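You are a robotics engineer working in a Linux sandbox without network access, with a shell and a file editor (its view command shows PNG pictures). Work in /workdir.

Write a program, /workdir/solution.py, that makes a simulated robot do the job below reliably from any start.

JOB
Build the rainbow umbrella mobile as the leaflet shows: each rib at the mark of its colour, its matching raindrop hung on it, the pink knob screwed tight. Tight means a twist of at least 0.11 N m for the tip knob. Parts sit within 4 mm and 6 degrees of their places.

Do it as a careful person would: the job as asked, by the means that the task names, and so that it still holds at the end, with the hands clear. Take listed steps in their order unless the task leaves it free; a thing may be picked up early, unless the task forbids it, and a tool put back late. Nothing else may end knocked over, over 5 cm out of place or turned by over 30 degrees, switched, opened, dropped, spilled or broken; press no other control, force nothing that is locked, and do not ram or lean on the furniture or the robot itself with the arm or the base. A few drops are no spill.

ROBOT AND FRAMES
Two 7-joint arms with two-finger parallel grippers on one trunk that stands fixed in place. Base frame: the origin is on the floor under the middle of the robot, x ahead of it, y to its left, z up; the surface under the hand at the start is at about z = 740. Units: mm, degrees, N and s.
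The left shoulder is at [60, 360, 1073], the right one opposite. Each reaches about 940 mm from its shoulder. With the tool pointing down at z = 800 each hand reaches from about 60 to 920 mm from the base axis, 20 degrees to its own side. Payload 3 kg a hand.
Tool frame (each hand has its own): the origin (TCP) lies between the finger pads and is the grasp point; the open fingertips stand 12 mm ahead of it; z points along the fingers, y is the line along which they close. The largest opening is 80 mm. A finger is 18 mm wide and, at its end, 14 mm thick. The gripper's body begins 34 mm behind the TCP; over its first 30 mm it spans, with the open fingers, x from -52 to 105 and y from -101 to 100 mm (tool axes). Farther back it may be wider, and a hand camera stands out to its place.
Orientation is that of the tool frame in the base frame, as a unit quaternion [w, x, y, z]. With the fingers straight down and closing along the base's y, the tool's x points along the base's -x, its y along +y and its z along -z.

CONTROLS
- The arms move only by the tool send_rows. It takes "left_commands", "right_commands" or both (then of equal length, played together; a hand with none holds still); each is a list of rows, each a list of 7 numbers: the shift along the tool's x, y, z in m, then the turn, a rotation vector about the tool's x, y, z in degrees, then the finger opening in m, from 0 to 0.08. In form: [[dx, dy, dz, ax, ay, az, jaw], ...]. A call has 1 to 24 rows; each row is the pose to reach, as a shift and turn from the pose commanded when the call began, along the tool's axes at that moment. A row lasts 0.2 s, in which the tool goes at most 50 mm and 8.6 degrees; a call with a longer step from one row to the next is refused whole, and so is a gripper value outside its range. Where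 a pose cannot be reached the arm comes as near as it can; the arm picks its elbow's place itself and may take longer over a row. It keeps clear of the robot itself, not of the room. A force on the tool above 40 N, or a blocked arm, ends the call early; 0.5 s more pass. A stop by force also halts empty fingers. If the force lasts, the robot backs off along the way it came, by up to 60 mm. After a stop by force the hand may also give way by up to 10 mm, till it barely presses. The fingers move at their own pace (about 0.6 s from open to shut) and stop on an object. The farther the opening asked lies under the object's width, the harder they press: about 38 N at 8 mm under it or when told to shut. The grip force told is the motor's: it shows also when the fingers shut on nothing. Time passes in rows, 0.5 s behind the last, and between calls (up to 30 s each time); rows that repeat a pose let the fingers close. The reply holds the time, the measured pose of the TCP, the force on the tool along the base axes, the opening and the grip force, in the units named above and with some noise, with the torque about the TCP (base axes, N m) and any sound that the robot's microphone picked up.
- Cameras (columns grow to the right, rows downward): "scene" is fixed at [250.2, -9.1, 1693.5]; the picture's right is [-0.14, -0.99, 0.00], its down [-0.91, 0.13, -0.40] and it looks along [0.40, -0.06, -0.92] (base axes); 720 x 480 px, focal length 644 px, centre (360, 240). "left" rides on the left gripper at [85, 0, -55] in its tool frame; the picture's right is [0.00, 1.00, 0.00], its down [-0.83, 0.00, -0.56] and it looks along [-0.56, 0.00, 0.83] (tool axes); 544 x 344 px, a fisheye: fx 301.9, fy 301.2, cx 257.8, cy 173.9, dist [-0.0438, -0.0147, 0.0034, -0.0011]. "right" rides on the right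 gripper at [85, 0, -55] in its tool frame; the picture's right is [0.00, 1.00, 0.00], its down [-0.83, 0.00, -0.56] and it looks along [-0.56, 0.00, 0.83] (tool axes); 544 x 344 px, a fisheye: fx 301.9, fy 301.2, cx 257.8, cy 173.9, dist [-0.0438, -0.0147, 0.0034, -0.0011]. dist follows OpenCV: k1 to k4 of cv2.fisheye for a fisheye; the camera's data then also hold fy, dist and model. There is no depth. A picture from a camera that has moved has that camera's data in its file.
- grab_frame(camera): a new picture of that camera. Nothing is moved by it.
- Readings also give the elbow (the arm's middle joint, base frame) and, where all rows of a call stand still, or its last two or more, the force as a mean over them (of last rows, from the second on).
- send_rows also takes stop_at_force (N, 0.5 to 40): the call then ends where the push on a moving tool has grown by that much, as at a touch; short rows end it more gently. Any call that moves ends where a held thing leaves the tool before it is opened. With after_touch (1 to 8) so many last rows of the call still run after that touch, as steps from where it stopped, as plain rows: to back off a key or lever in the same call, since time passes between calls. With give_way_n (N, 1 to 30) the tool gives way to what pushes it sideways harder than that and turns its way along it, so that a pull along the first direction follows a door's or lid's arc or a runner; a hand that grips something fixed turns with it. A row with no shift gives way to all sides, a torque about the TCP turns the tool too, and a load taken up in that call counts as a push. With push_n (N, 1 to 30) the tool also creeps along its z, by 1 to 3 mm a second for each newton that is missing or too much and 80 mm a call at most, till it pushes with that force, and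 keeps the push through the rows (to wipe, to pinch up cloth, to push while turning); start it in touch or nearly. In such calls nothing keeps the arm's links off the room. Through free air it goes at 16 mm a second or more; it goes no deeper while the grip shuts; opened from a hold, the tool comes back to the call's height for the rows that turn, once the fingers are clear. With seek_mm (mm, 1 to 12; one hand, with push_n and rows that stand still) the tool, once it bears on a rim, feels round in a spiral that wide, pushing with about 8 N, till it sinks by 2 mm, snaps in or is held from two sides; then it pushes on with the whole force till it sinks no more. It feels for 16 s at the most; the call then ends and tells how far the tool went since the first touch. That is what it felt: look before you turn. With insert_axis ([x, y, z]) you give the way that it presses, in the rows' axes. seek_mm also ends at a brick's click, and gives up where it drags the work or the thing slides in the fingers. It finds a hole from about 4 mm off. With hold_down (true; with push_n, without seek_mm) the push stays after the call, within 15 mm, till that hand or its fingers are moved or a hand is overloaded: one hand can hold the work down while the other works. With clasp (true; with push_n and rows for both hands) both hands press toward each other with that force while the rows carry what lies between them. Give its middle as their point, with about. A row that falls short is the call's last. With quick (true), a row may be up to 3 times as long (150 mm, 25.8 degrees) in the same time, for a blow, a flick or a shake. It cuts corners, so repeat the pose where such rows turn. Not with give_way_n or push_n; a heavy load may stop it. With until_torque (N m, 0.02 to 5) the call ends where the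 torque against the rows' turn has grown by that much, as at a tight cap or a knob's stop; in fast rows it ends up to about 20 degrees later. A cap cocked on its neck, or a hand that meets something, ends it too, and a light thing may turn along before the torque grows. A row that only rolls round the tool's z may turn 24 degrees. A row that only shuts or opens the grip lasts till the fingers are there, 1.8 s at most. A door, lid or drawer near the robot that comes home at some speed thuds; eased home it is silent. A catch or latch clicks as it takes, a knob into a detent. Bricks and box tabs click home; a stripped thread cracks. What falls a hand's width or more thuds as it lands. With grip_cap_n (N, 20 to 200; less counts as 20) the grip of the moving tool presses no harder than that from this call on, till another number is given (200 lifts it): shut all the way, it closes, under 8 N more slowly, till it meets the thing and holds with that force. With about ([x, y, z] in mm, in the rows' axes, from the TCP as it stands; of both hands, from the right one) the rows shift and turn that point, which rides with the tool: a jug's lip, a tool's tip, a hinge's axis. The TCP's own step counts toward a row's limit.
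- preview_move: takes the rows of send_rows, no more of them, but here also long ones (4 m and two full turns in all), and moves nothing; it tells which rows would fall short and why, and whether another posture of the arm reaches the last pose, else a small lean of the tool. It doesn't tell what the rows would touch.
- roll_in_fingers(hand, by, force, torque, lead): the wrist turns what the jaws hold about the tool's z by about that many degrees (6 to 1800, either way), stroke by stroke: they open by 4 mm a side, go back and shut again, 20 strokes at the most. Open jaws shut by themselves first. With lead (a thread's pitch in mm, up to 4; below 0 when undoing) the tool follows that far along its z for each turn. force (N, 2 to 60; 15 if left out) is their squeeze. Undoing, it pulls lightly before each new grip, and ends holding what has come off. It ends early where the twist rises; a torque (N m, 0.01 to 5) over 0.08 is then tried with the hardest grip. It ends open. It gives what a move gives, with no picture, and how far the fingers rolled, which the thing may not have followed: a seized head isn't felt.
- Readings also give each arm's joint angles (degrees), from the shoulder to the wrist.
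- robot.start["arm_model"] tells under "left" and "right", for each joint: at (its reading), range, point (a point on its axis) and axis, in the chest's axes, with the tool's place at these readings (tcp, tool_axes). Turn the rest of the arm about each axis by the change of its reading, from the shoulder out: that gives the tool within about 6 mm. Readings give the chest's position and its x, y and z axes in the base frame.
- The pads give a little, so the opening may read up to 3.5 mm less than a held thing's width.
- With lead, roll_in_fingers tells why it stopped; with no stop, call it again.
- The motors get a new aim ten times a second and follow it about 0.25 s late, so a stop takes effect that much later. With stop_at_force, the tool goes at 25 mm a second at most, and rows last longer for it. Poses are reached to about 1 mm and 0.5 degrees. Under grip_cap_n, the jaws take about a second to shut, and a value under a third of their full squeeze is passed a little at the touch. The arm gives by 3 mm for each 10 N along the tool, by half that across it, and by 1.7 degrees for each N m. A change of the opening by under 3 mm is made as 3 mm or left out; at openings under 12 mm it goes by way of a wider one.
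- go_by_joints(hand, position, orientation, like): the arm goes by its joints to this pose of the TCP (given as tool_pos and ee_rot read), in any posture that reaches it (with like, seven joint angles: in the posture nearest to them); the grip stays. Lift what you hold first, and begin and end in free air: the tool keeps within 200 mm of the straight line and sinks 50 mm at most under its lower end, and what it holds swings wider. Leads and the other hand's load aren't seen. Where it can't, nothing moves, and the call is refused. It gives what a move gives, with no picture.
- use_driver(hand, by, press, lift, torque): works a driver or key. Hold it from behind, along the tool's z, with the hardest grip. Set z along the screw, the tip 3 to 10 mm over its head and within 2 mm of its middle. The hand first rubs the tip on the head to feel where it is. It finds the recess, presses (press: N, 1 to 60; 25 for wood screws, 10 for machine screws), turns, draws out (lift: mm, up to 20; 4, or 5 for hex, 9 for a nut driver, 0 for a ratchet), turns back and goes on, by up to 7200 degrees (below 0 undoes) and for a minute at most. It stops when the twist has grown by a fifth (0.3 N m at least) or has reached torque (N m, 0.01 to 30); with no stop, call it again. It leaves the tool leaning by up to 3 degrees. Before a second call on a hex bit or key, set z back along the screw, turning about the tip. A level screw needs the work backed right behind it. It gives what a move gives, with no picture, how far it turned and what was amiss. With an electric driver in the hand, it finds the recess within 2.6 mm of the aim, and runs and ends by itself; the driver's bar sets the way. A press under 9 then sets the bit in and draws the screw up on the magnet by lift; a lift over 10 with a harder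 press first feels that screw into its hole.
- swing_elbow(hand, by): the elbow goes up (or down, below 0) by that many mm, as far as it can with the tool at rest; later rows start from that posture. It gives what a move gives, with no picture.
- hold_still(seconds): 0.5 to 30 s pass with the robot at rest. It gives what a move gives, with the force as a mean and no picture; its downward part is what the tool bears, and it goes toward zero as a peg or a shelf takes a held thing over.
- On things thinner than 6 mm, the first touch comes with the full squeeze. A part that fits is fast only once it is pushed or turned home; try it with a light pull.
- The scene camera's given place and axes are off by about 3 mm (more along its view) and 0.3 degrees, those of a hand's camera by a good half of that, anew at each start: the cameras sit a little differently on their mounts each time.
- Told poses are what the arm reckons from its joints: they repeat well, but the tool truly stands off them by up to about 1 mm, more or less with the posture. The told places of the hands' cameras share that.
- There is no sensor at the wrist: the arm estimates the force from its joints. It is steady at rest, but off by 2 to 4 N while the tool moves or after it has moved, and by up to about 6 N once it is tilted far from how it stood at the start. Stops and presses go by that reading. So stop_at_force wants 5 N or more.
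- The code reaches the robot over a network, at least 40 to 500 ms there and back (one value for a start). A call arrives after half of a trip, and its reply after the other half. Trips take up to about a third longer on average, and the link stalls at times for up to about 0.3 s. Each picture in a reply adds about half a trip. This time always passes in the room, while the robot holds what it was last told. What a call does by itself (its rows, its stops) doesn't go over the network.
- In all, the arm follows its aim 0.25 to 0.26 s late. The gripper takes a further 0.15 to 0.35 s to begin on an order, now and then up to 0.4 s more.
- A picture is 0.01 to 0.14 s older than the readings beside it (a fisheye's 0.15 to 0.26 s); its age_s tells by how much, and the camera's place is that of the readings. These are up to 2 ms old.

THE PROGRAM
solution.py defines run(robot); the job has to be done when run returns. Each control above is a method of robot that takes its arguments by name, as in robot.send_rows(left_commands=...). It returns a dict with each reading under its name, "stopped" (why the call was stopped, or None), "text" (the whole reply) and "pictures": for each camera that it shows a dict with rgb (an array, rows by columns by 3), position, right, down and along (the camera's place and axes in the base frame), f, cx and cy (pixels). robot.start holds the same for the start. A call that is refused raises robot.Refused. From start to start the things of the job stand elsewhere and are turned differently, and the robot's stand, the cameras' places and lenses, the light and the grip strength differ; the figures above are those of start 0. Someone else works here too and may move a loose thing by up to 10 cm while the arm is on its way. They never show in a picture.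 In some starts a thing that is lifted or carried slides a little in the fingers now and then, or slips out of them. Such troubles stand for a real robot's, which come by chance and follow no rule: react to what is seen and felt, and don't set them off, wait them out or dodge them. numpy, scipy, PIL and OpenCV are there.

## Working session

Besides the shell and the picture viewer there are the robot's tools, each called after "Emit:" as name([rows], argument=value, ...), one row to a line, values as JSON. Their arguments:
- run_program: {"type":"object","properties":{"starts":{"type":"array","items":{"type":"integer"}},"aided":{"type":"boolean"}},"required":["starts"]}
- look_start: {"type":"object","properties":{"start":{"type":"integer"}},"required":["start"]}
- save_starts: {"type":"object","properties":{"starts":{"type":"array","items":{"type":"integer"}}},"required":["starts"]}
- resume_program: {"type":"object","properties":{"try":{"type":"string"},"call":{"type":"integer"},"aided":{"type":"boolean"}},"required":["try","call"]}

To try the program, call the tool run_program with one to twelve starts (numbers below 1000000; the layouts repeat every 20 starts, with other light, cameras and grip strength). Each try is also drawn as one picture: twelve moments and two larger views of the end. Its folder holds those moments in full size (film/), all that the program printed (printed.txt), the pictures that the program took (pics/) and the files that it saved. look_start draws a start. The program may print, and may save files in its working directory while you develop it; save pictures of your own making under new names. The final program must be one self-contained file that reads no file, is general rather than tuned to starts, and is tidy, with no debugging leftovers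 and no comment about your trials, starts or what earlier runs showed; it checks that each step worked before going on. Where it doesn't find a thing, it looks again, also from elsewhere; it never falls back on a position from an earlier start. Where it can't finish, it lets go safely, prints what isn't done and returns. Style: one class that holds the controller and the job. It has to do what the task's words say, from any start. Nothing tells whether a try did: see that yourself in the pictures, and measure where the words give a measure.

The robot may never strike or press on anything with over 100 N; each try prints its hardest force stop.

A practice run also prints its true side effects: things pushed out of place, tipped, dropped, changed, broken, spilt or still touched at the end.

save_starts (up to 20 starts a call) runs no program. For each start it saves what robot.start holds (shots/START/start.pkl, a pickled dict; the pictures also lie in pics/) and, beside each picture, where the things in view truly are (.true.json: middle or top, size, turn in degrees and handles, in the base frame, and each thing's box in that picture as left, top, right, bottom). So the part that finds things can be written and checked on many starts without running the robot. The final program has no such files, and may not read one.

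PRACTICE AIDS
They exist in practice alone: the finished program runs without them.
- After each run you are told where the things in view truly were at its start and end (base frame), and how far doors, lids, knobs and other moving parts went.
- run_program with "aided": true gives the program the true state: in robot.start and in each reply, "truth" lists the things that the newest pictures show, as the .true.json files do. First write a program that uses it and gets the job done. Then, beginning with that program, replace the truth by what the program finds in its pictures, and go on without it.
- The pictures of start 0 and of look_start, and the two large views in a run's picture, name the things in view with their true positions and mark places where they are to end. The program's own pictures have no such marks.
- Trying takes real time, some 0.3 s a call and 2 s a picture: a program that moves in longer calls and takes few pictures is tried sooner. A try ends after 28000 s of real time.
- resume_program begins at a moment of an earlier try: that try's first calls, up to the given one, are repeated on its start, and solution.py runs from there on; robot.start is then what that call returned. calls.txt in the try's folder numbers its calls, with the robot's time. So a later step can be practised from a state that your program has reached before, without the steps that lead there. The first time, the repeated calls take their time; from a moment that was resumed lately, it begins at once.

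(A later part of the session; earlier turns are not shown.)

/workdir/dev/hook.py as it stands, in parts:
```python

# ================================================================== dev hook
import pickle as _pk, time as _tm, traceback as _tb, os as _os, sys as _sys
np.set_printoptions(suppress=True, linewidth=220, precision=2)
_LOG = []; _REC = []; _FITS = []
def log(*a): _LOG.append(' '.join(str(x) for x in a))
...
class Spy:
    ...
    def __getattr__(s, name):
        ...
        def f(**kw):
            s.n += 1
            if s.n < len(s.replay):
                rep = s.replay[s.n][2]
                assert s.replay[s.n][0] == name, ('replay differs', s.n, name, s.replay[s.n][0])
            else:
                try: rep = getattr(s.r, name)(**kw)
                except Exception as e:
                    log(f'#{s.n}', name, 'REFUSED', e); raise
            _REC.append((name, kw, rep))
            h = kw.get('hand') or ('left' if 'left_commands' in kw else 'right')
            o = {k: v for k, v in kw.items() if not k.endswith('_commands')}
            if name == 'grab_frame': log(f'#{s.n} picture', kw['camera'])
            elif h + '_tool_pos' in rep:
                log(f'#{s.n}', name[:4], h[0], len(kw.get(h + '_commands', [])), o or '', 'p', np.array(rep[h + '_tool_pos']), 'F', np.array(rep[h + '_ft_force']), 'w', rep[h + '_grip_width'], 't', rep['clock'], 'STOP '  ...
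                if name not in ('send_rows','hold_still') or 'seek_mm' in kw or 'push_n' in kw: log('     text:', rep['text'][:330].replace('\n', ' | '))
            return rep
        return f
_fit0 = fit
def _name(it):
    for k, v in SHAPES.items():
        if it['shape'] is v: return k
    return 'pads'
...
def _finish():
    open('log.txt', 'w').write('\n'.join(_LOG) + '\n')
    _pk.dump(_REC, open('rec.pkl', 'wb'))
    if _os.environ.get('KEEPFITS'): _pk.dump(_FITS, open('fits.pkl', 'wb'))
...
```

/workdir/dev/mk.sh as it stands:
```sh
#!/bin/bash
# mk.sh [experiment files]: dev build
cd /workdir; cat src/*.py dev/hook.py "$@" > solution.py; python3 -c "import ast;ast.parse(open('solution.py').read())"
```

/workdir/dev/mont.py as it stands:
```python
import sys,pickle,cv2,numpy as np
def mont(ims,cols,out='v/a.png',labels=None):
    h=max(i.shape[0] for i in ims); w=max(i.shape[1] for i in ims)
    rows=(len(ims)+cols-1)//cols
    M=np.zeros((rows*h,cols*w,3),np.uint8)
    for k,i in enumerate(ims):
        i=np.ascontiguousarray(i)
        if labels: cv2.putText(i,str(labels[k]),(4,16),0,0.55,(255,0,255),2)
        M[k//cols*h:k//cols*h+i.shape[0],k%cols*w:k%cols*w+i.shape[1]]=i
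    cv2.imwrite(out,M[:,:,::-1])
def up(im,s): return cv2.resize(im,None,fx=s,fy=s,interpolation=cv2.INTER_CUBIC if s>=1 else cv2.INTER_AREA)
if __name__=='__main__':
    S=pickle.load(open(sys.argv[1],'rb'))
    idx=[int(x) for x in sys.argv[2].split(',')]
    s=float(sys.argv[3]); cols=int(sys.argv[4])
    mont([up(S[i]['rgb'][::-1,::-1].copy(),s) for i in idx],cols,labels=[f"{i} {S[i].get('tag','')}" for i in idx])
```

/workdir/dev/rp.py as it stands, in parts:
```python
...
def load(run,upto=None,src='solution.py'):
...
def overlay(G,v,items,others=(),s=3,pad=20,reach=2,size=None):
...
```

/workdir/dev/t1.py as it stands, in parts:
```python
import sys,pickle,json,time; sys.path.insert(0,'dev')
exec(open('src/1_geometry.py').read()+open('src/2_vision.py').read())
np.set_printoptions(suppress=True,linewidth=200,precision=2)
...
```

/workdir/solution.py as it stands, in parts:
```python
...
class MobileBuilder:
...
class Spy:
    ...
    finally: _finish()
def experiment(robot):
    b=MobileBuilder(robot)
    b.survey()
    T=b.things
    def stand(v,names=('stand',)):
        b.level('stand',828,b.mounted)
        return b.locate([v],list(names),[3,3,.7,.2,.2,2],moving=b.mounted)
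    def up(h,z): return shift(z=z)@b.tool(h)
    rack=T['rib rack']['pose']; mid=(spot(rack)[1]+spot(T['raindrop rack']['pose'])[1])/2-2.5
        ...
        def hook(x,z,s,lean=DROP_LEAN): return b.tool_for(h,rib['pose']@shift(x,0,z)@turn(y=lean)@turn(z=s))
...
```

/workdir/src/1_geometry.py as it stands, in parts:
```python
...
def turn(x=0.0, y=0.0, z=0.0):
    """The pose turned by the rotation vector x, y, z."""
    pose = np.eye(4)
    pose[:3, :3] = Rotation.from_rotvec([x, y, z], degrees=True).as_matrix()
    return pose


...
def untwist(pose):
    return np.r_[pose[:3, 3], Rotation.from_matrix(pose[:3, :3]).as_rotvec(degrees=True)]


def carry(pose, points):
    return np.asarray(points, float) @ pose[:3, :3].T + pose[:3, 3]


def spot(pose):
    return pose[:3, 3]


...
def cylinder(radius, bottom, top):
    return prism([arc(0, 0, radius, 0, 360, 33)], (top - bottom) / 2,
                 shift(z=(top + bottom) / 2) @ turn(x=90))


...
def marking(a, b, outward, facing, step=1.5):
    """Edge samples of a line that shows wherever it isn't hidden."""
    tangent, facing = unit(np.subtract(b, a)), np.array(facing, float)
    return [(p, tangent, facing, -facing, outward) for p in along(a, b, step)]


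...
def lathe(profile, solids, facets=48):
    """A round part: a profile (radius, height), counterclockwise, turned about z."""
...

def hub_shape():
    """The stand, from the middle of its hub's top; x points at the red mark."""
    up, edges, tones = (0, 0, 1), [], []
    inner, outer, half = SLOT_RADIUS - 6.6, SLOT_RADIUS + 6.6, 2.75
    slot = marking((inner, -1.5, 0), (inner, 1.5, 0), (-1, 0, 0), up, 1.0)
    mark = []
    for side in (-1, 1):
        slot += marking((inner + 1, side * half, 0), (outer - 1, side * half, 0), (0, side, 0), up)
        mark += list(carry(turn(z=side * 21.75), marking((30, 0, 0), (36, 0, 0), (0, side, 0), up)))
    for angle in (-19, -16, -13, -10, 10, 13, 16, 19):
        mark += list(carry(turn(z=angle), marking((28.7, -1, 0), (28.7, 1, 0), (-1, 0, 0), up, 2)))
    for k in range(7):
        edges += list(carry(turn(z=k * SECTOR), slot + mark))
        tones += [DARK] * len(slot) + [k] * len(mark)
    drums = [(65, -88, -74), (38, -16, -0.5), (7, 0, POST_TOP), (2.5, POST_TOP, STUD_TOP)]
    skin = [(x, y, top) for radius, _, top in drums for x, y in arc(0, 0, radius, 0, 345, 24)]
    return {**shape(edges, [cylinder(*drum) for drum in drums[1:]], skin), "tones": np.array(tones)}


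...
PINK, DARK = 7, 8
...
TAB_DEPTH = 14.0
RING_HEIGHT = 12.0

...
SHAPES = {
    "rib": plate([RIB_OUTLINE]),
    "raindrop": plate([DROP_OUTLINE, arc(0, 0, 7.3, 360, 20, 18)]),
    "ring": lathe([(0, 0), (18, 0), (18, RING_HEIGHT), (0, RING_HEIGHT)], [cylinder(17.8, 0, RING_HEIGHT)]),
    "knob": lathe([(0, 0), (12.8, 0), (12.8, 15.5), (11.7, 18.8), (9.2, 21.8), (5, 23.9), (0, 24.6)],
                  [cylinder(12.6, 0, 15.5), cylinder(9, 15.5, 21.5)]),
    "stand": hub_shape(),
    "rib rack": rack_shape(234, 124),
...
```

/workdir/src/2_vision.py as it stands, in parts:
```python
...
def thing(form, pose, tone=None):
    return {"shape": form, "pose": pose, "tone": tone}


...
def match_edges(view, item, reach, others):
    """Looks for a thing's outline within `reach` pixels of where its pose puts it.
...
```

View /workdir/v/a.png

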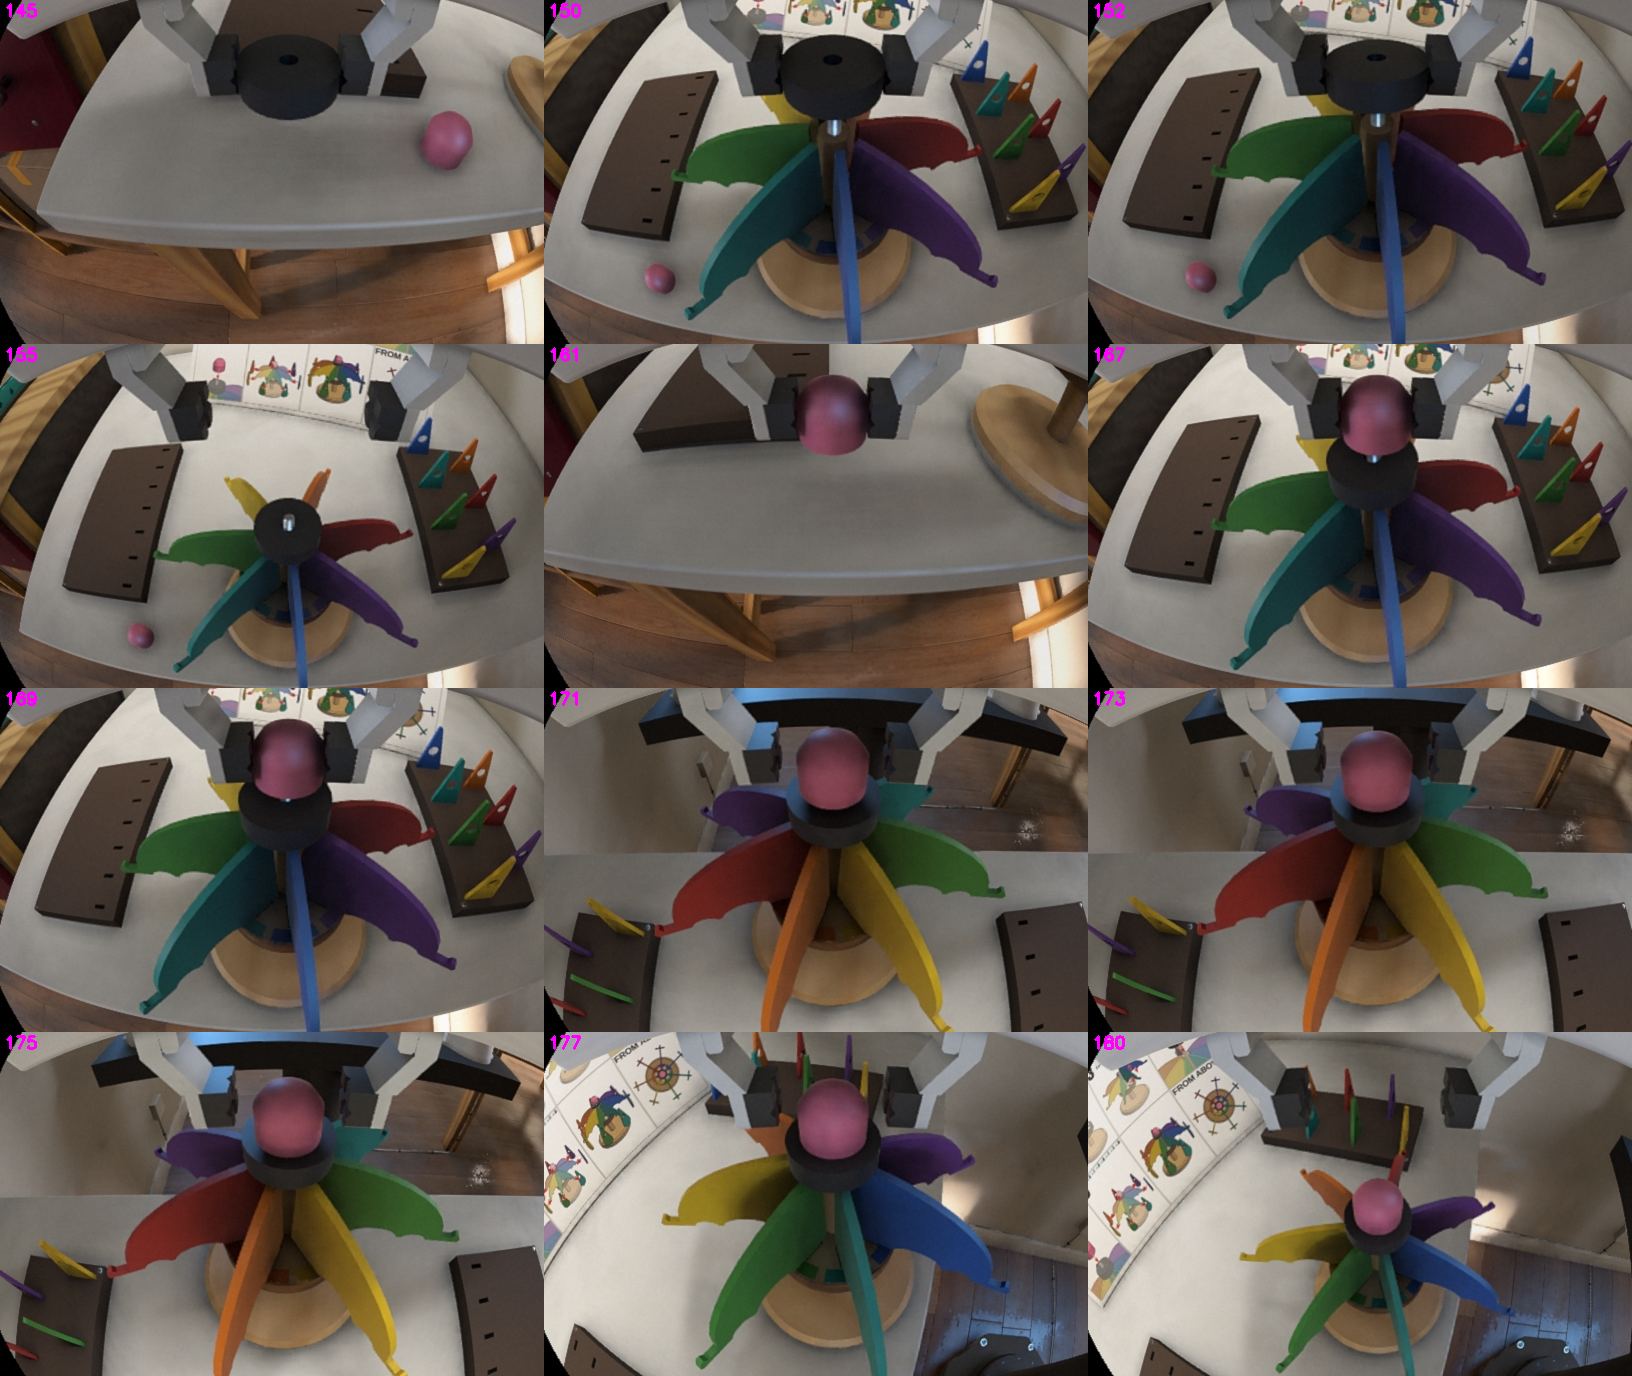

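```bash
cd /workdir; cp solution.py /tmp/sol9.py; grep -i "sound\|click\|crack\|thud" runs/009_start7/log.txt | head; python3 - <<'E'
import sys,pickle; sys.path.insert(0,'dev')
from mont import *
rec=pickle.load(open('runs/009_start7/rec.pkl','rb'))
for i,r in enumerate(rec):
    t=r[2].get('text','')
    for l in t.split('\n'):
        if any(k in l.lower() for k in ('sound','heard','thud','click')): print(i,l)
ims=[];lab=[]
for i in (147,150,152,155,163,167,169,171,173,175,177,180):
    p=rec[i][2]['pictures']['left']['rgb'][::-1,::-1]
    y0={147:20,155:130,163:20,180:120}.get(i,20)
    c=p[y0:y0+(130 if i not in(147,163) else 200),220:360]
    ims.append(up(np.clip(255*(c/255.)**0.7,0,255).astype(np.uint8),2.8 if i not in (147,163) else 2.3)); lab.append(i)
mont(ims,4,labels=lab)
E
```

```text
275 heard: thud, thud
293 heard: thud, thud
```

View /workdir/v/a.png

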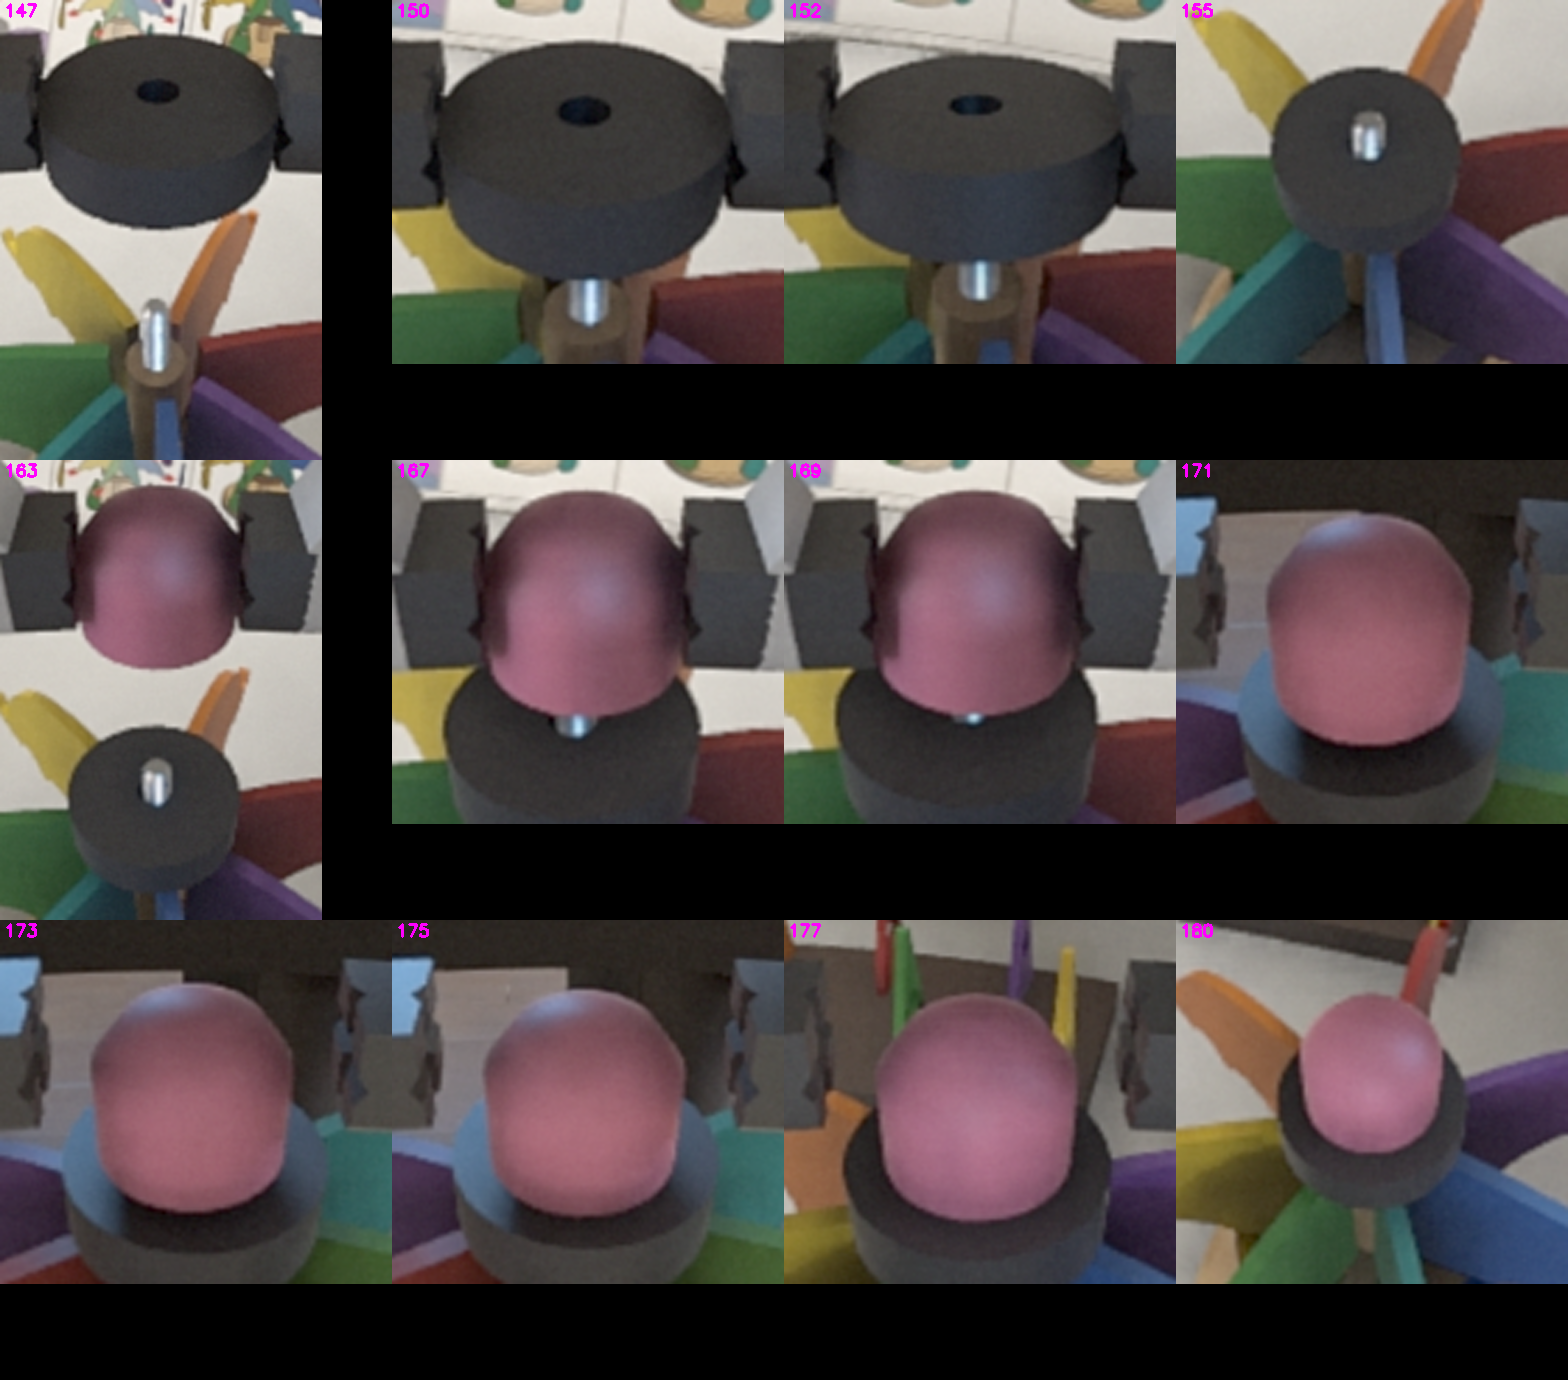

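```bash
cd /workdir; grep "fit.* stand None x1 v1" runs/009_start7/log.txt | cut -c1-150; grep "fit.* rib . x1 v1" runs/009_start7/log.txt | awk 'NR%2==0' | cut -c1-150; cat > dev/k1.py <<'E'
import sys; sys.path.insert(0,'dev')
from rp import *
from scipy.optimize import least_squares
G=load('009_start7',src='/tmp/sol9.py'); globals().update({k:v for k,v in G.items() if k not in('show','load','pics','overlay')})
F=G['_FITS']
def knob(p):
    r,h,top,a,b=p
    prof=[(0,0),(r,0),(r,h)]+[(r*np.cos(t)**a,h+(top-h)*np.sin(t)**b) for t in np.radians([22,45,68])]+[(0,top)]
    return lathe(prof,[cylinder(r-.2,0,h),cylinder(8,h,top-4)])
def ring(p):
    r,h=p; return lathe([(0,0),(r,0),(r,h),(0,h)],[cylinder(r-.2,0,h)])
def cost(form,ids,tone,show_=False):
    c=0;n=0
    for i in ids:
        f=F[i]; it=thing(form,f['items'][0]['pose'],tone)
        m,sh,fo=_fit0(f['views'],[it],[3,3,.02,.01,.01,.01],f['others'],reaches=(6,3,2,2))
        it['pose']=m@it['pose']
        for v in f['views']:
            _,_,off,w=match_edges(v,it,3,[*v['hands']])
            c+=(w*np.minimum(off**2,1.5)).sum(); n+=w.sum()
        if show_: print(i,untwist(inv(f['items'][0]['pose'])@it['pose'])[:3],spot(it['pose']),sh)
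    return c/n
from scipy.optimize import minimize
for name,fn,p0,ids,tone in (('ring',ring,[18,12],[i for i,f in enumerate(F) if f['items'][0]['shape'] is SHAPES['ring'] and len(f['views'])==1],DARK),('knob',knob,[12.6,15.5,24.6,1,1],[i for i,f in enumerate(F) if f['items'][0]['shape'] is SHAPES['knob'] and len(f['views'])==1],PINK)):
    print(name,ids,cost(SHAPES[name],ids,tone,True))
    p=np.array(p0,float); best=cost(fn(p),ids,tone)
    for st in (.8,.4,.2,.1):
        for rep in range(2):
          for k in range(len(p)):
            for s in (-1,1):
                q=p.copy(); q[k]+=s*st*(.3 if k>2 else 1); c=cost(fn(q),ids,tone)
                if c<best: best,p=c,q
    print(p,best); cost(fn(p),ids,tone,True)
E
python3 dev/k1.py
```

```text
   fit21 stand None x1 v1 d [-0.06 -0.22  0.   -0.01 -0.02  0.18] share 0.99 n 198 at [664.2 -96.1 828.  -88.2  -0.   -0. ]
   fit22 stand None x1 v1 d [-0.4  -0.33 -0.06 -0.02 -0.02 -0.28] share 0.99 n 198 at [584.4 -88.2 827.9 -72.9  -0.   -0. ]
   fit25 stand None x1 v1 d [ 0.49  0.97 -0.06 -0.01 -0.01 -0.09] share 1.00 n 176 at [585.5 -88.3 827.9 -73.   -0.   -0. ]
   fit26 stand None x1 v1 d [-0.26  0.54 -0.14 -0.01 -0.01  0.05] share 0.94 n 181 at [585.9 -87.9 827.9 -72.9  -0.   -0. ]
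   fit30 stand None x1 v1 d [-0.02  0.05  0.04  0.    0.02  0.07] share 0.96 n 102 at [586.  -87.9 828.  -72.9   0.    0. ]
   fit31 stand None x1 v1 d [-0.15  0.32  0.02 -0.01  0.02  0.08] share 0.81 n 97 at [586.2 -87.7 828.  -72.8   0.   -0. ]
   fit35 stand None x1 v1 d [-0.58 -0.08 -0.06 -0.01  0.01 -0.04] share 0.84 n 97 at [586.  -87.1 827.9 -72.8   0.   -0. ]
   fit36 stand None x1 v1 d [ 0.02 -0.24 -0.02  0.    0.01  0.05] share 0.69 n 82 at [585.7 -87.2 828.  -72.8   0.    0. ]
   fit40 stand None x1 v1 d [-0.93 -0.34 -0.01  0.    0.01 -0.17] share 0.92 n 105 at [585.1 -86.4 828.  -73.    0.    0. ]
   fit41 stand None x1 v1 d [ 0.3   0.02 -0.13  0.01  0.01  0.04] share 0.88 n 105 at [585.2 -86.7 827.9 -72.9   0.    0. ]
   fit45 stand None x1 v1 d [-0.2  -0.85 -0.11 -0.01  0.01  0.04] share 0.95 n 105 at [584.4 -86.8 827.9 -72.9   0.   -0. ]
   fit46 stand None x1 v1 d [-0.3   0.01 -0.17 -0.02  0.01 -0.02] share 0.94 n 112 at [584.3 -86.5 827.8 -72.9   0.   -0. ]
   fit50 stand None x1 v1 d [ 1.34 -0.51 -0.13 -0.02  0.    0.01] share 0.96 n 80 at [584.2 -87.9 827.9 -72.9   0.   -0. ]
   fit51 stand None x1 v1 d [-2.23  1.14 -0.14 -0.01  0.    1.33] share 0.90 n 65 at [584.6 -85.4 827.9 -71.6   0.   -0. ]
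   fit55 stand None x1 v1 d [ 0.97  0.69  0.01 -0.   -0.01 -0.11] share 0.84 n 47 at [585.6 -86.1 828.  -71.7  -0.   -0. ]
   fit56 stand None x1 v1 d [-0.05  0.16 -0.1  -0.   -0.    0.11] share 0.83 n 44 at [585.7 -86.  827.9 -71.5  -0.   -0. ]
   fit27 rib 0 x1 v1 d [-0.69  0.03 -0.39  0.27  2.29  0.09] share 0.97 n 134 at [ 591.9 -107.3  827.5  -72.9    2.3    0.3]
   fit32 rib 1 x1 v1 d [-0.43 -0.22  0.19 -0.08 -0.26 -0.03] share 0.82 n 113 at [605.3 -95.4 828.2 -21.4  -0.2  -0.1]
   fit37 rib 2 x1 v1 d [-0.34 -0.08  0.02 -0.04 -0.01 -0.1 ] share 0.93 n 129 at [603.7 -76.9 828.   30.   -0.   -0. ]
   fit42 rib 3 x1 v1 d [-0.61 -0.01 -0.36  0.23  2.34  0.19] share 1.00 n 138 at [588.3 -66.5 827.5  81.6   2.3   0.2]
   fit47 rib 4 x1 v1 d [-0.92  0.31 -0.45  0.33  2.91  0.23] share 0.96 n 133 at [570.4 -71.9 827.4 133.1   2.9   0.3]
   fit52 rib 5 x1 v1 d [-0.99  1.02 -0.47 -0.15  2.56 -0.41] share 0.99 n 149 at [ 564.8  -88.4  827.4 -174.8    2.5   -0.2]
   fit54 rib 6 x1 v1 d [ 0.01 -0.04 -0.01 -0.04 -0.04  0.02] share 0.99 n 136 at [734.9  92.9 756.1  90.    0.    0.1]
   fit69 rib 0 x1 v1 d [-0.04 -0.04  0.02  0.15 -0.12  0.05] share 0.00 n 0 at [ 591.7 -106.4  828.   -69.5   -0.1    0.2]
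   fit79 rib 2 x1 v1 d [-0.17 -0.29  0.    0.33 -0.2   0.23] share 0.18 n 28 at [602.  -75.5 828.   33.6  -0.2   0.3]
   fit89 rib 4 x1 v1 d [ 0.03 -0.06  0.01  0.06  0.06 -0.02] share 0.00 n 0 at [569.3 -72.1 828.  136.2   0.1   0.1]
   fit99 rib 6 x1 v1 d [ 0.16 -0.07 -0.04  0.11  0.22 -0.04] share 0.07 n 11 at [ 573.5 -104.9  828.  -121.     0.2    0.1]
20 [-0.62  1.1   0.  ] [536.77 -10.56 740.  ] 0.484375
58 [ 0.87 -0.72  0.  ] [540.06 151.48 740.  ] 0.5
59 [0.18 0.48 0.  ] [539.6  152.24 779.3 ] 0.39344262295081966
ring [20, 58, 59] 0.8113130134518298
[15.7  9.8] 0.5372368030673123
20 [-1.84 -1.95 -0.  ] [535.55 -13.6  740.  ] 0.27419354838709675
58 [-0.69  2.01  0.  ] [538.5  154.21 740.  ] 0.2903225806451613
59 [-2.19  0.08 -0.  ] [537.22 151.85 779.3 ] 0.16129032258064516
19 [-0.31 -0.05  0.  ] [ 538.59 -115.93  740.  ] 0.7083333333333334
62 [ 0.1  -2.14 -0.  ] [539.29  70.07 740.  ] 0.7435897435897436
63 [ 1.03 -0.49 -0.  ] [540.98  69.92 779.9 ] 0.43636363636363634
knob [19, 62, 63] 0.5842017786697314
[12.9  12.9  24.    1.    1.18] 0.1482227650294414
19 [-0.19  0.06 -0.  ] [ 538.71 -115.82  740.  ] 0.9868421052631579
62 [ 1.54 -2.16 -0.  ] [540.73  70.05 740.  ] 0.9736842105263158
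63 [ 1.18 -0.4   0.  ] [541.13  70.01 779.9 ] 0.9655172413793104
```

```bash
cd /workdir; cat > dev/k2.py <<'E'
import sys; sys.path.insert(0,'dev')
from rp import *
G=load('009_start7',src='/tmp/sol9.py'); globals().update({k:v for k,v in G.items() if k not in('show','load','pics','overlay')})
F=G['_FITS']
ims=[];lab=[]
for i in (20,58,59):
    f=F[i]; it=thing(SHAPES['ring'],f['items'][0]['pose'],DARK)
    for sl in (.02,3):
        m,sh,fo=_fit0(f['views'],[it],[3,3,sl,.01,.01,.01],f['others'],reaches=(6,3,2,2))
        j={**it,'pose':m@it['pose']}; print(i,spot(j['pose']),sh,spot(f['views'][0]['tool']))
        ims.append(overlay(G,f['views'][0],[j],s=4,pad=8)); lab.append(i)
mont(ims,2,labels=lab)
E
python3 dev/k2.py
```

```text
20 [536.77 -10.56 740.  ] 0.484375 [537.27 -11.97 814.6 ]
20 [534.78 -11.06 743.69] 1.0 [537.27 -11.97 814.6 ]
58 [540.06 151.48 740.  ] 0.5 [539.07 151.76 814.2 ]
58 [538.1  151.95 743.54] 1.0 [539.07 151.76 814.2 ]
59 [539.6  152.24 779.3 ] 0.39344262295081966 [539.09 152.08 793.98]
59 [538.34 152.05 780.61] 0.7213114754098361 [539.09 152.08 793.98]
```

View /workdir/v/a.png

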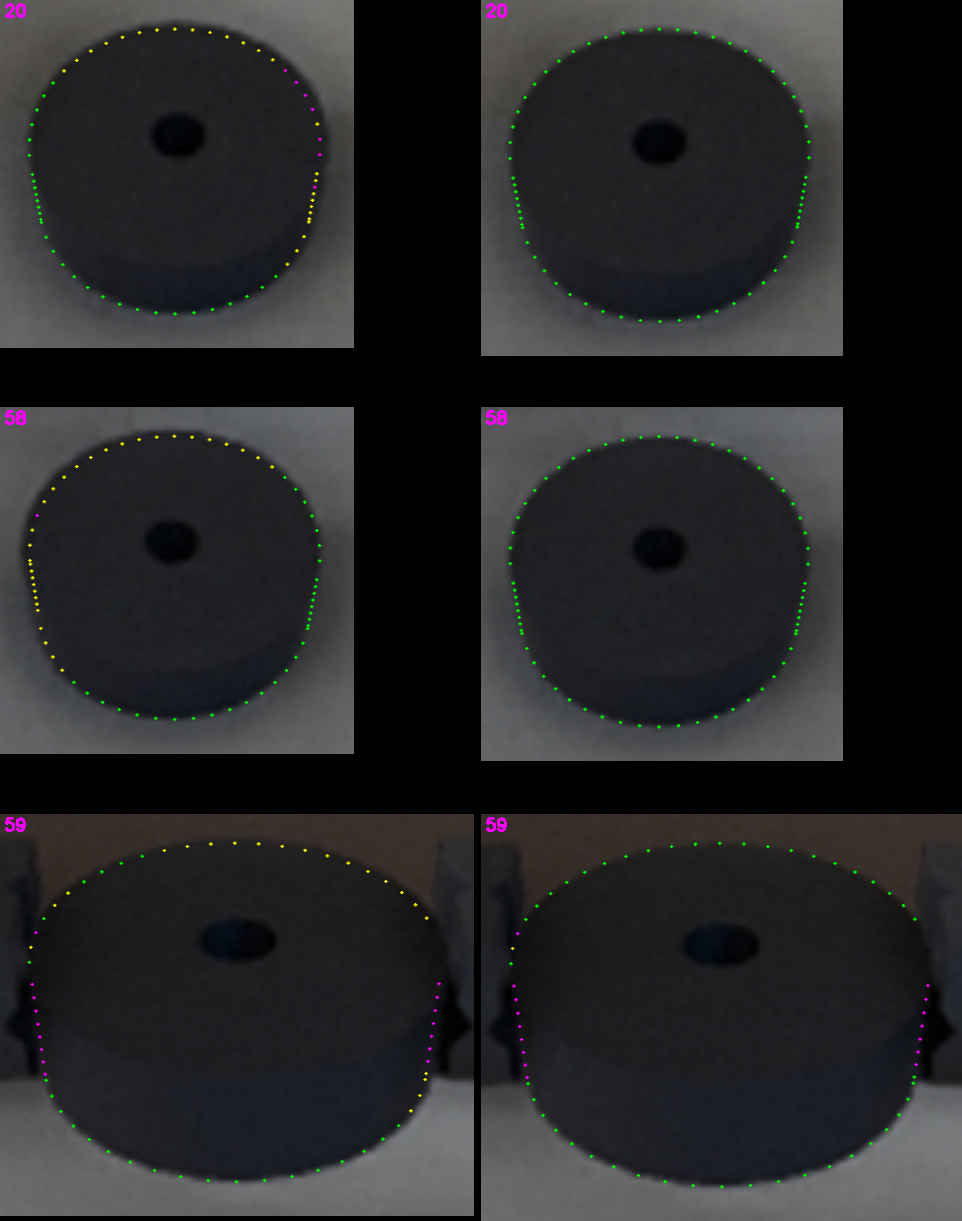

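```bash
cd /workdir; python3 dev/rp.py pics 009_start11 2,4,7,9 2 1.5
```

```text
(no output)
```

View /workdir/v/a.png

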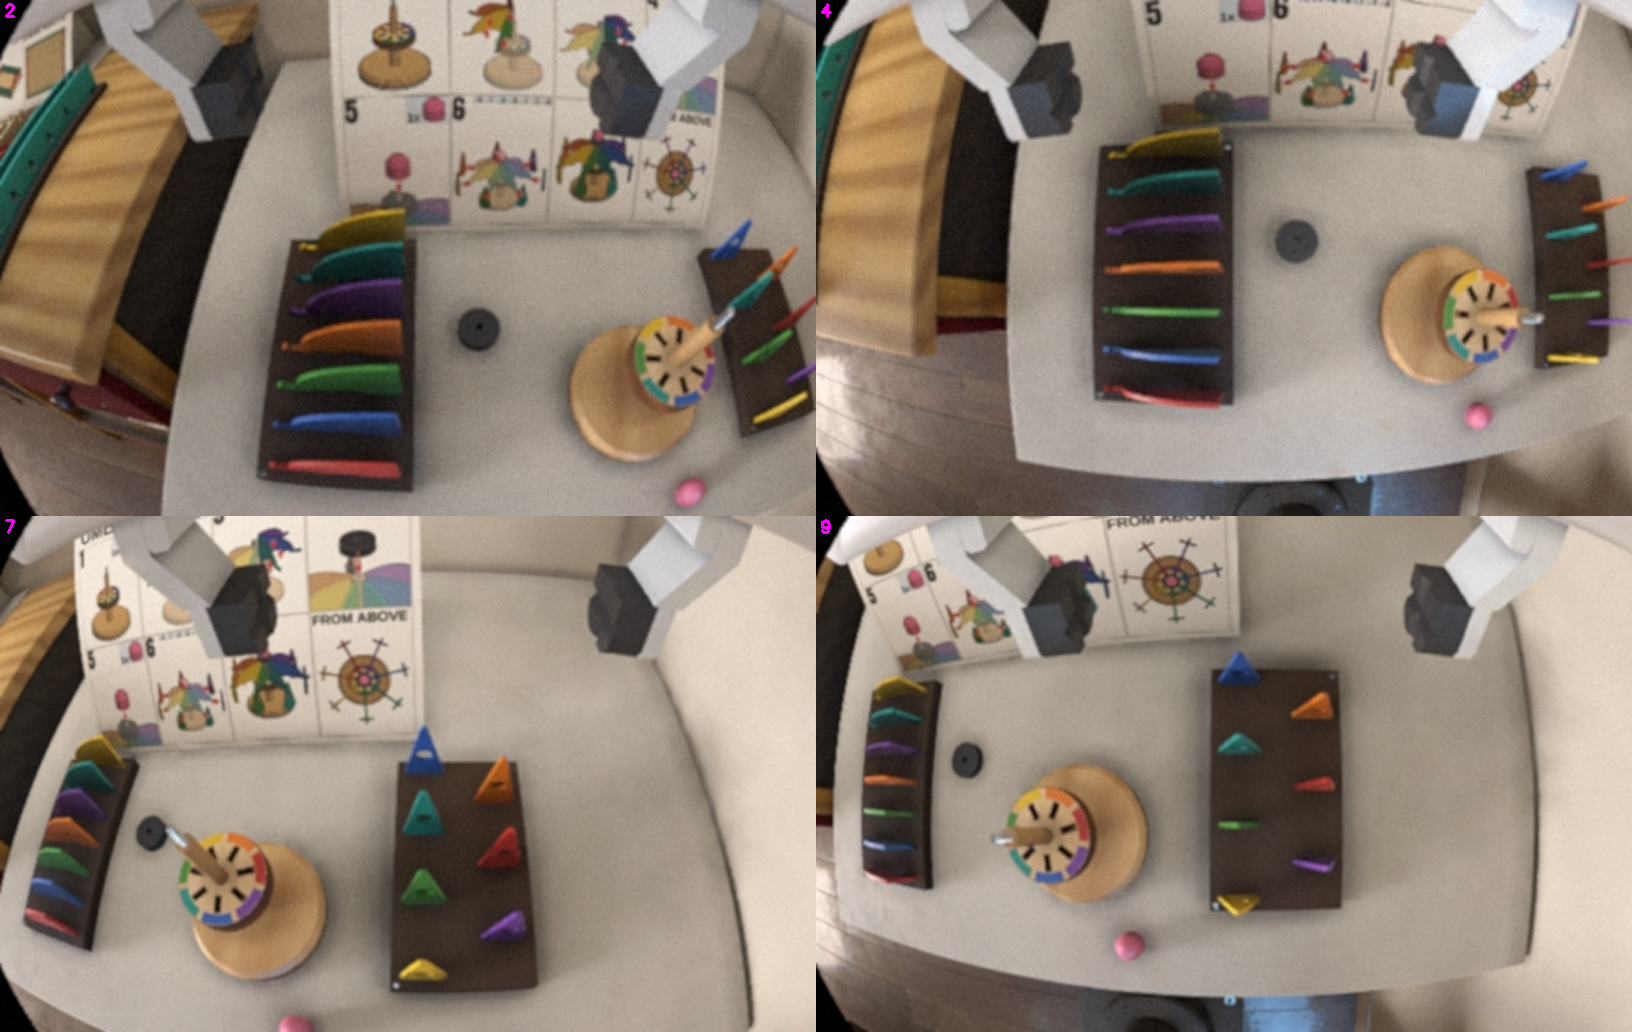

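```bash
cd /workdir; cat > /tmp/tri.py <<'E'
import sys; sys.path.insert(0,'dev')
from rp import *
from scipy.optimize import least_squares
G=load('009_start11',src='/tmp/sol9.py'); V=G['_FITS'][2]['views']
def tri(obs):
    def r(p): return np.concatenate([G['project'](V[k],p[None])[0]-(np.array([543,343])-(np.array(q)/1.5-.17)) for k,q in obs.items()])
    s=least_squares(r,[780,0,800.]); print(s.x.round(0),np.abs(s.fun).max().round(1))
tri({0:(398,166),1:(394,66),2:(122,184),3:(96,111)})
tri({0:(395,70),2:(112,111)})
tri({0:(675,173),2:(363,163),3:(354,64)})
tri({0:(342,232),1:(339,128),3:(84,159)})
tri({0:(393,35),2:(110,80)})
E
python3 /tmp/tri.py
```

```text
replay ended: Trouble('the left hand did not get where it should')
[771. 139. 802.] 0.6
[821. 140. 882.] 0.8
[ 778. -164.  802.] 0.5
[735. 197. 747.] 1.0
[842. 142. 911.] 0.5
```

```bash
cd /workdir; python3 - <<'E'
h=open('dev/hook.py').read()
h=h.replace("_LOG = []; _REC = []; _FITS = []","""_LOG = []; _REC = []; _FITS = []; _STATES = {}; _B = []
_init0 = MobileBuilder.__init__
def _init(self, robot): _init0(self, robot); _B.append(self)
MobileBuilder.__init__ = _init
def _snap(b):
    import copy
    d = {k: copy.deepcopy(v) for k, v in vars(b).items() if k not in ('robot', 'readings', 'things')}
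    d['things'] = {n: dict(t, shape=_name(t), pose=t['pose'].copy()) for n, t in b.things.items()}
    return d
def restore(robot, run, call):
    b = MobileBuilder(robot); d = _pk.load(open(f'/workdir/runs/{run}/states.pkl', 'rb'))[call]
    vars(b).update(d)
    for t in b.things.values(): t['shape'] = SHAPES[t['shape']]
    rec = _pk.load(open(f'/workdir/runs/{run}/rec.pkl', 'rb'))
    for r in rec[:call + 1]: b.readings.update(r[2])
    b.readings.update(robot.start)
    return b""")
h=h.replace("            s.n += 1\n","            if _B: _STATES[s.n] = _snap(_B[-1])\n            s.n += 1\n")
h=h.replace("    _pk.dump(_REC, open('rec.pkl', 'wb'))","    _pk.dump(_REC, open('rec.pkl', 'wb')); _pk.dump(_STATES, open('states.pkl', 'wb'))")
h=h.replace("if name not in ('send_rows','hold_still') or 'seek_mm' in kw or 'push_n' in kw: log('     text:', rep['text'][:330].replace('\\n', ' | '))",
 "extra = [l for l in rep['text'].split('\\n') if not l.startswith(('left_', 'right_', 'clock', 'chest', 'stopped'))]\n                if extra: log('     text:', ' | '.join(extra)[:400])")
h=h.replace("'STOP ' + str(rep['stopped']) if","'M', rep[h + '_moment'][2], 'STOP ' + str(rep['stopped'])[:90] if")
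open('dev/hook.py','w').write(h)
old=open('/tmp/sol9.py').read()
a=old.index('# ================================================================== dev hook'); b=old.index('def experiment')
open('/tmp/sol9b.py','w').write(old[:a]+h+old[b:])
g=open('src/1_geometry.py').read()
a=g.index('    "ring": lathe'); b=g.index('    "stand": hub_shape')
g=g[:a]+'''    "ring": ring_shape(),
    "knob": lathe([(0, 0), (12.9, 0), (12.9, 12.9), (12, 16.4), (9.1, 20.3), (4.8, 23), (0, 24)],
                  [cylinder(12.7, 0, 13), cylinder(8, 13, 20)]),
'''+g[b:]
g=g.replace('''def hub_shape():''','''def ring_shape():
    """The crown ring, from the middle of its bottom; its hole shows as a darker spot."""
    ring = lathe([(0, 0), (RING_RADIUS, 0), (RING_RADIUS, RING_HEIGHT), (0, RING_HEIGHT)],
                 [cylinder(RING_RADIUS - 0.2, 0, RING_HEIGHT - 0.1)])
    rim = marking((3.25, -0.5, RING_HEIGHT), (3.25, 0.5, RING_HEIGHT), (1, 0, 0), (0, 0, 1))
    hole = [carry(turn(z=angle), rim) for angle in range(0, 360, 20)]
    return {**ring, "edges": np.concatenate([ring["edges"], *hole])}


def hub_shape():''').replace("RING_HEIGHT = 12.0","RING_RADIUS, RING_HEIGHT = 18.5, 12.0")
open('src/1_geometry.py','w').write(g)
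E
python3 - <<'E'
import sys; sys.path.insert(0,'/workdir/dev')
import os; os.chdir('/workdir')
from rp import *
G=load('009_start7',src='/tmp/sol9b.py')
pickle.dump(G['_STATES'],open('runs/009_start7/states.pkl','wb')); print(len(G['_STATES']))
os.system('dev/mk.sh'); N={}; exec(open('solution.py').read(),N)
F=G['_FITS']
for i in (20,58,59,19,62,63):
    f=F[i]; nm='ring' if i in (20,58,59) else 'knob'; it=N['thing'](N['SHAPES'][nm],f['items'][0]['pose'],f['items'][0]['tone'])
    for sl in (.02,3):
        m,sh,fo=N['_fit0'](f['views'],[it],[3,3,sl,.01,.01,.01],f['others'],reaches=(6,3,2,2))
        print(nm,i,(m@it['pose'])[:3,3],round(sh,2),fo,f['views'][0]['tool'][:3,3])
E
```

```text
317
ring 20 [537.33 -11.05 740.  ] 1.0 82 [537.27 -11.97 814.6 ]
ring 20 [536.81 -11.05 740.79] 1.0 82 [537.27 -11.97 814.6 ]
ring 58 [540.59 151.91 740.  ] 1.0 82 [539.07 151.76 814.2 ]
ring 58 [540.17 151.93 740.62] 1.0 82 [539.07 151.76 814.2 ]
ring 59 [540.1  152.02 779.3 ] 0.87 60 [539.09 152.08 793.98]
ring 59 [540.16 152.02 779.25] 0.86 60 [539.09 152.08 793.98]
knob 19 [ 538.72 -115.82  740.  ] 0.99 75 [ 540.52 -114.81  818.04]
knob 19 [ 538.76 -115.82  739.94] 0.99 75 [ 540.52 -114.81  818.04]
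knob 62 [540.73  70.04 740.  ] 0.97 74 [538.9   73.15 817.3 ]
knob 62 [540.88  70.04 739.79] 0.96 73 [538.9   73.15 817.3 ]
knob 63 [541.13  70.   779.9 ] 0.97 56 [539.93  69.97 796.18]
knob 63 [541.18  69.96 779.81] 0.91 53 [539.93  69.97 796.18]
```

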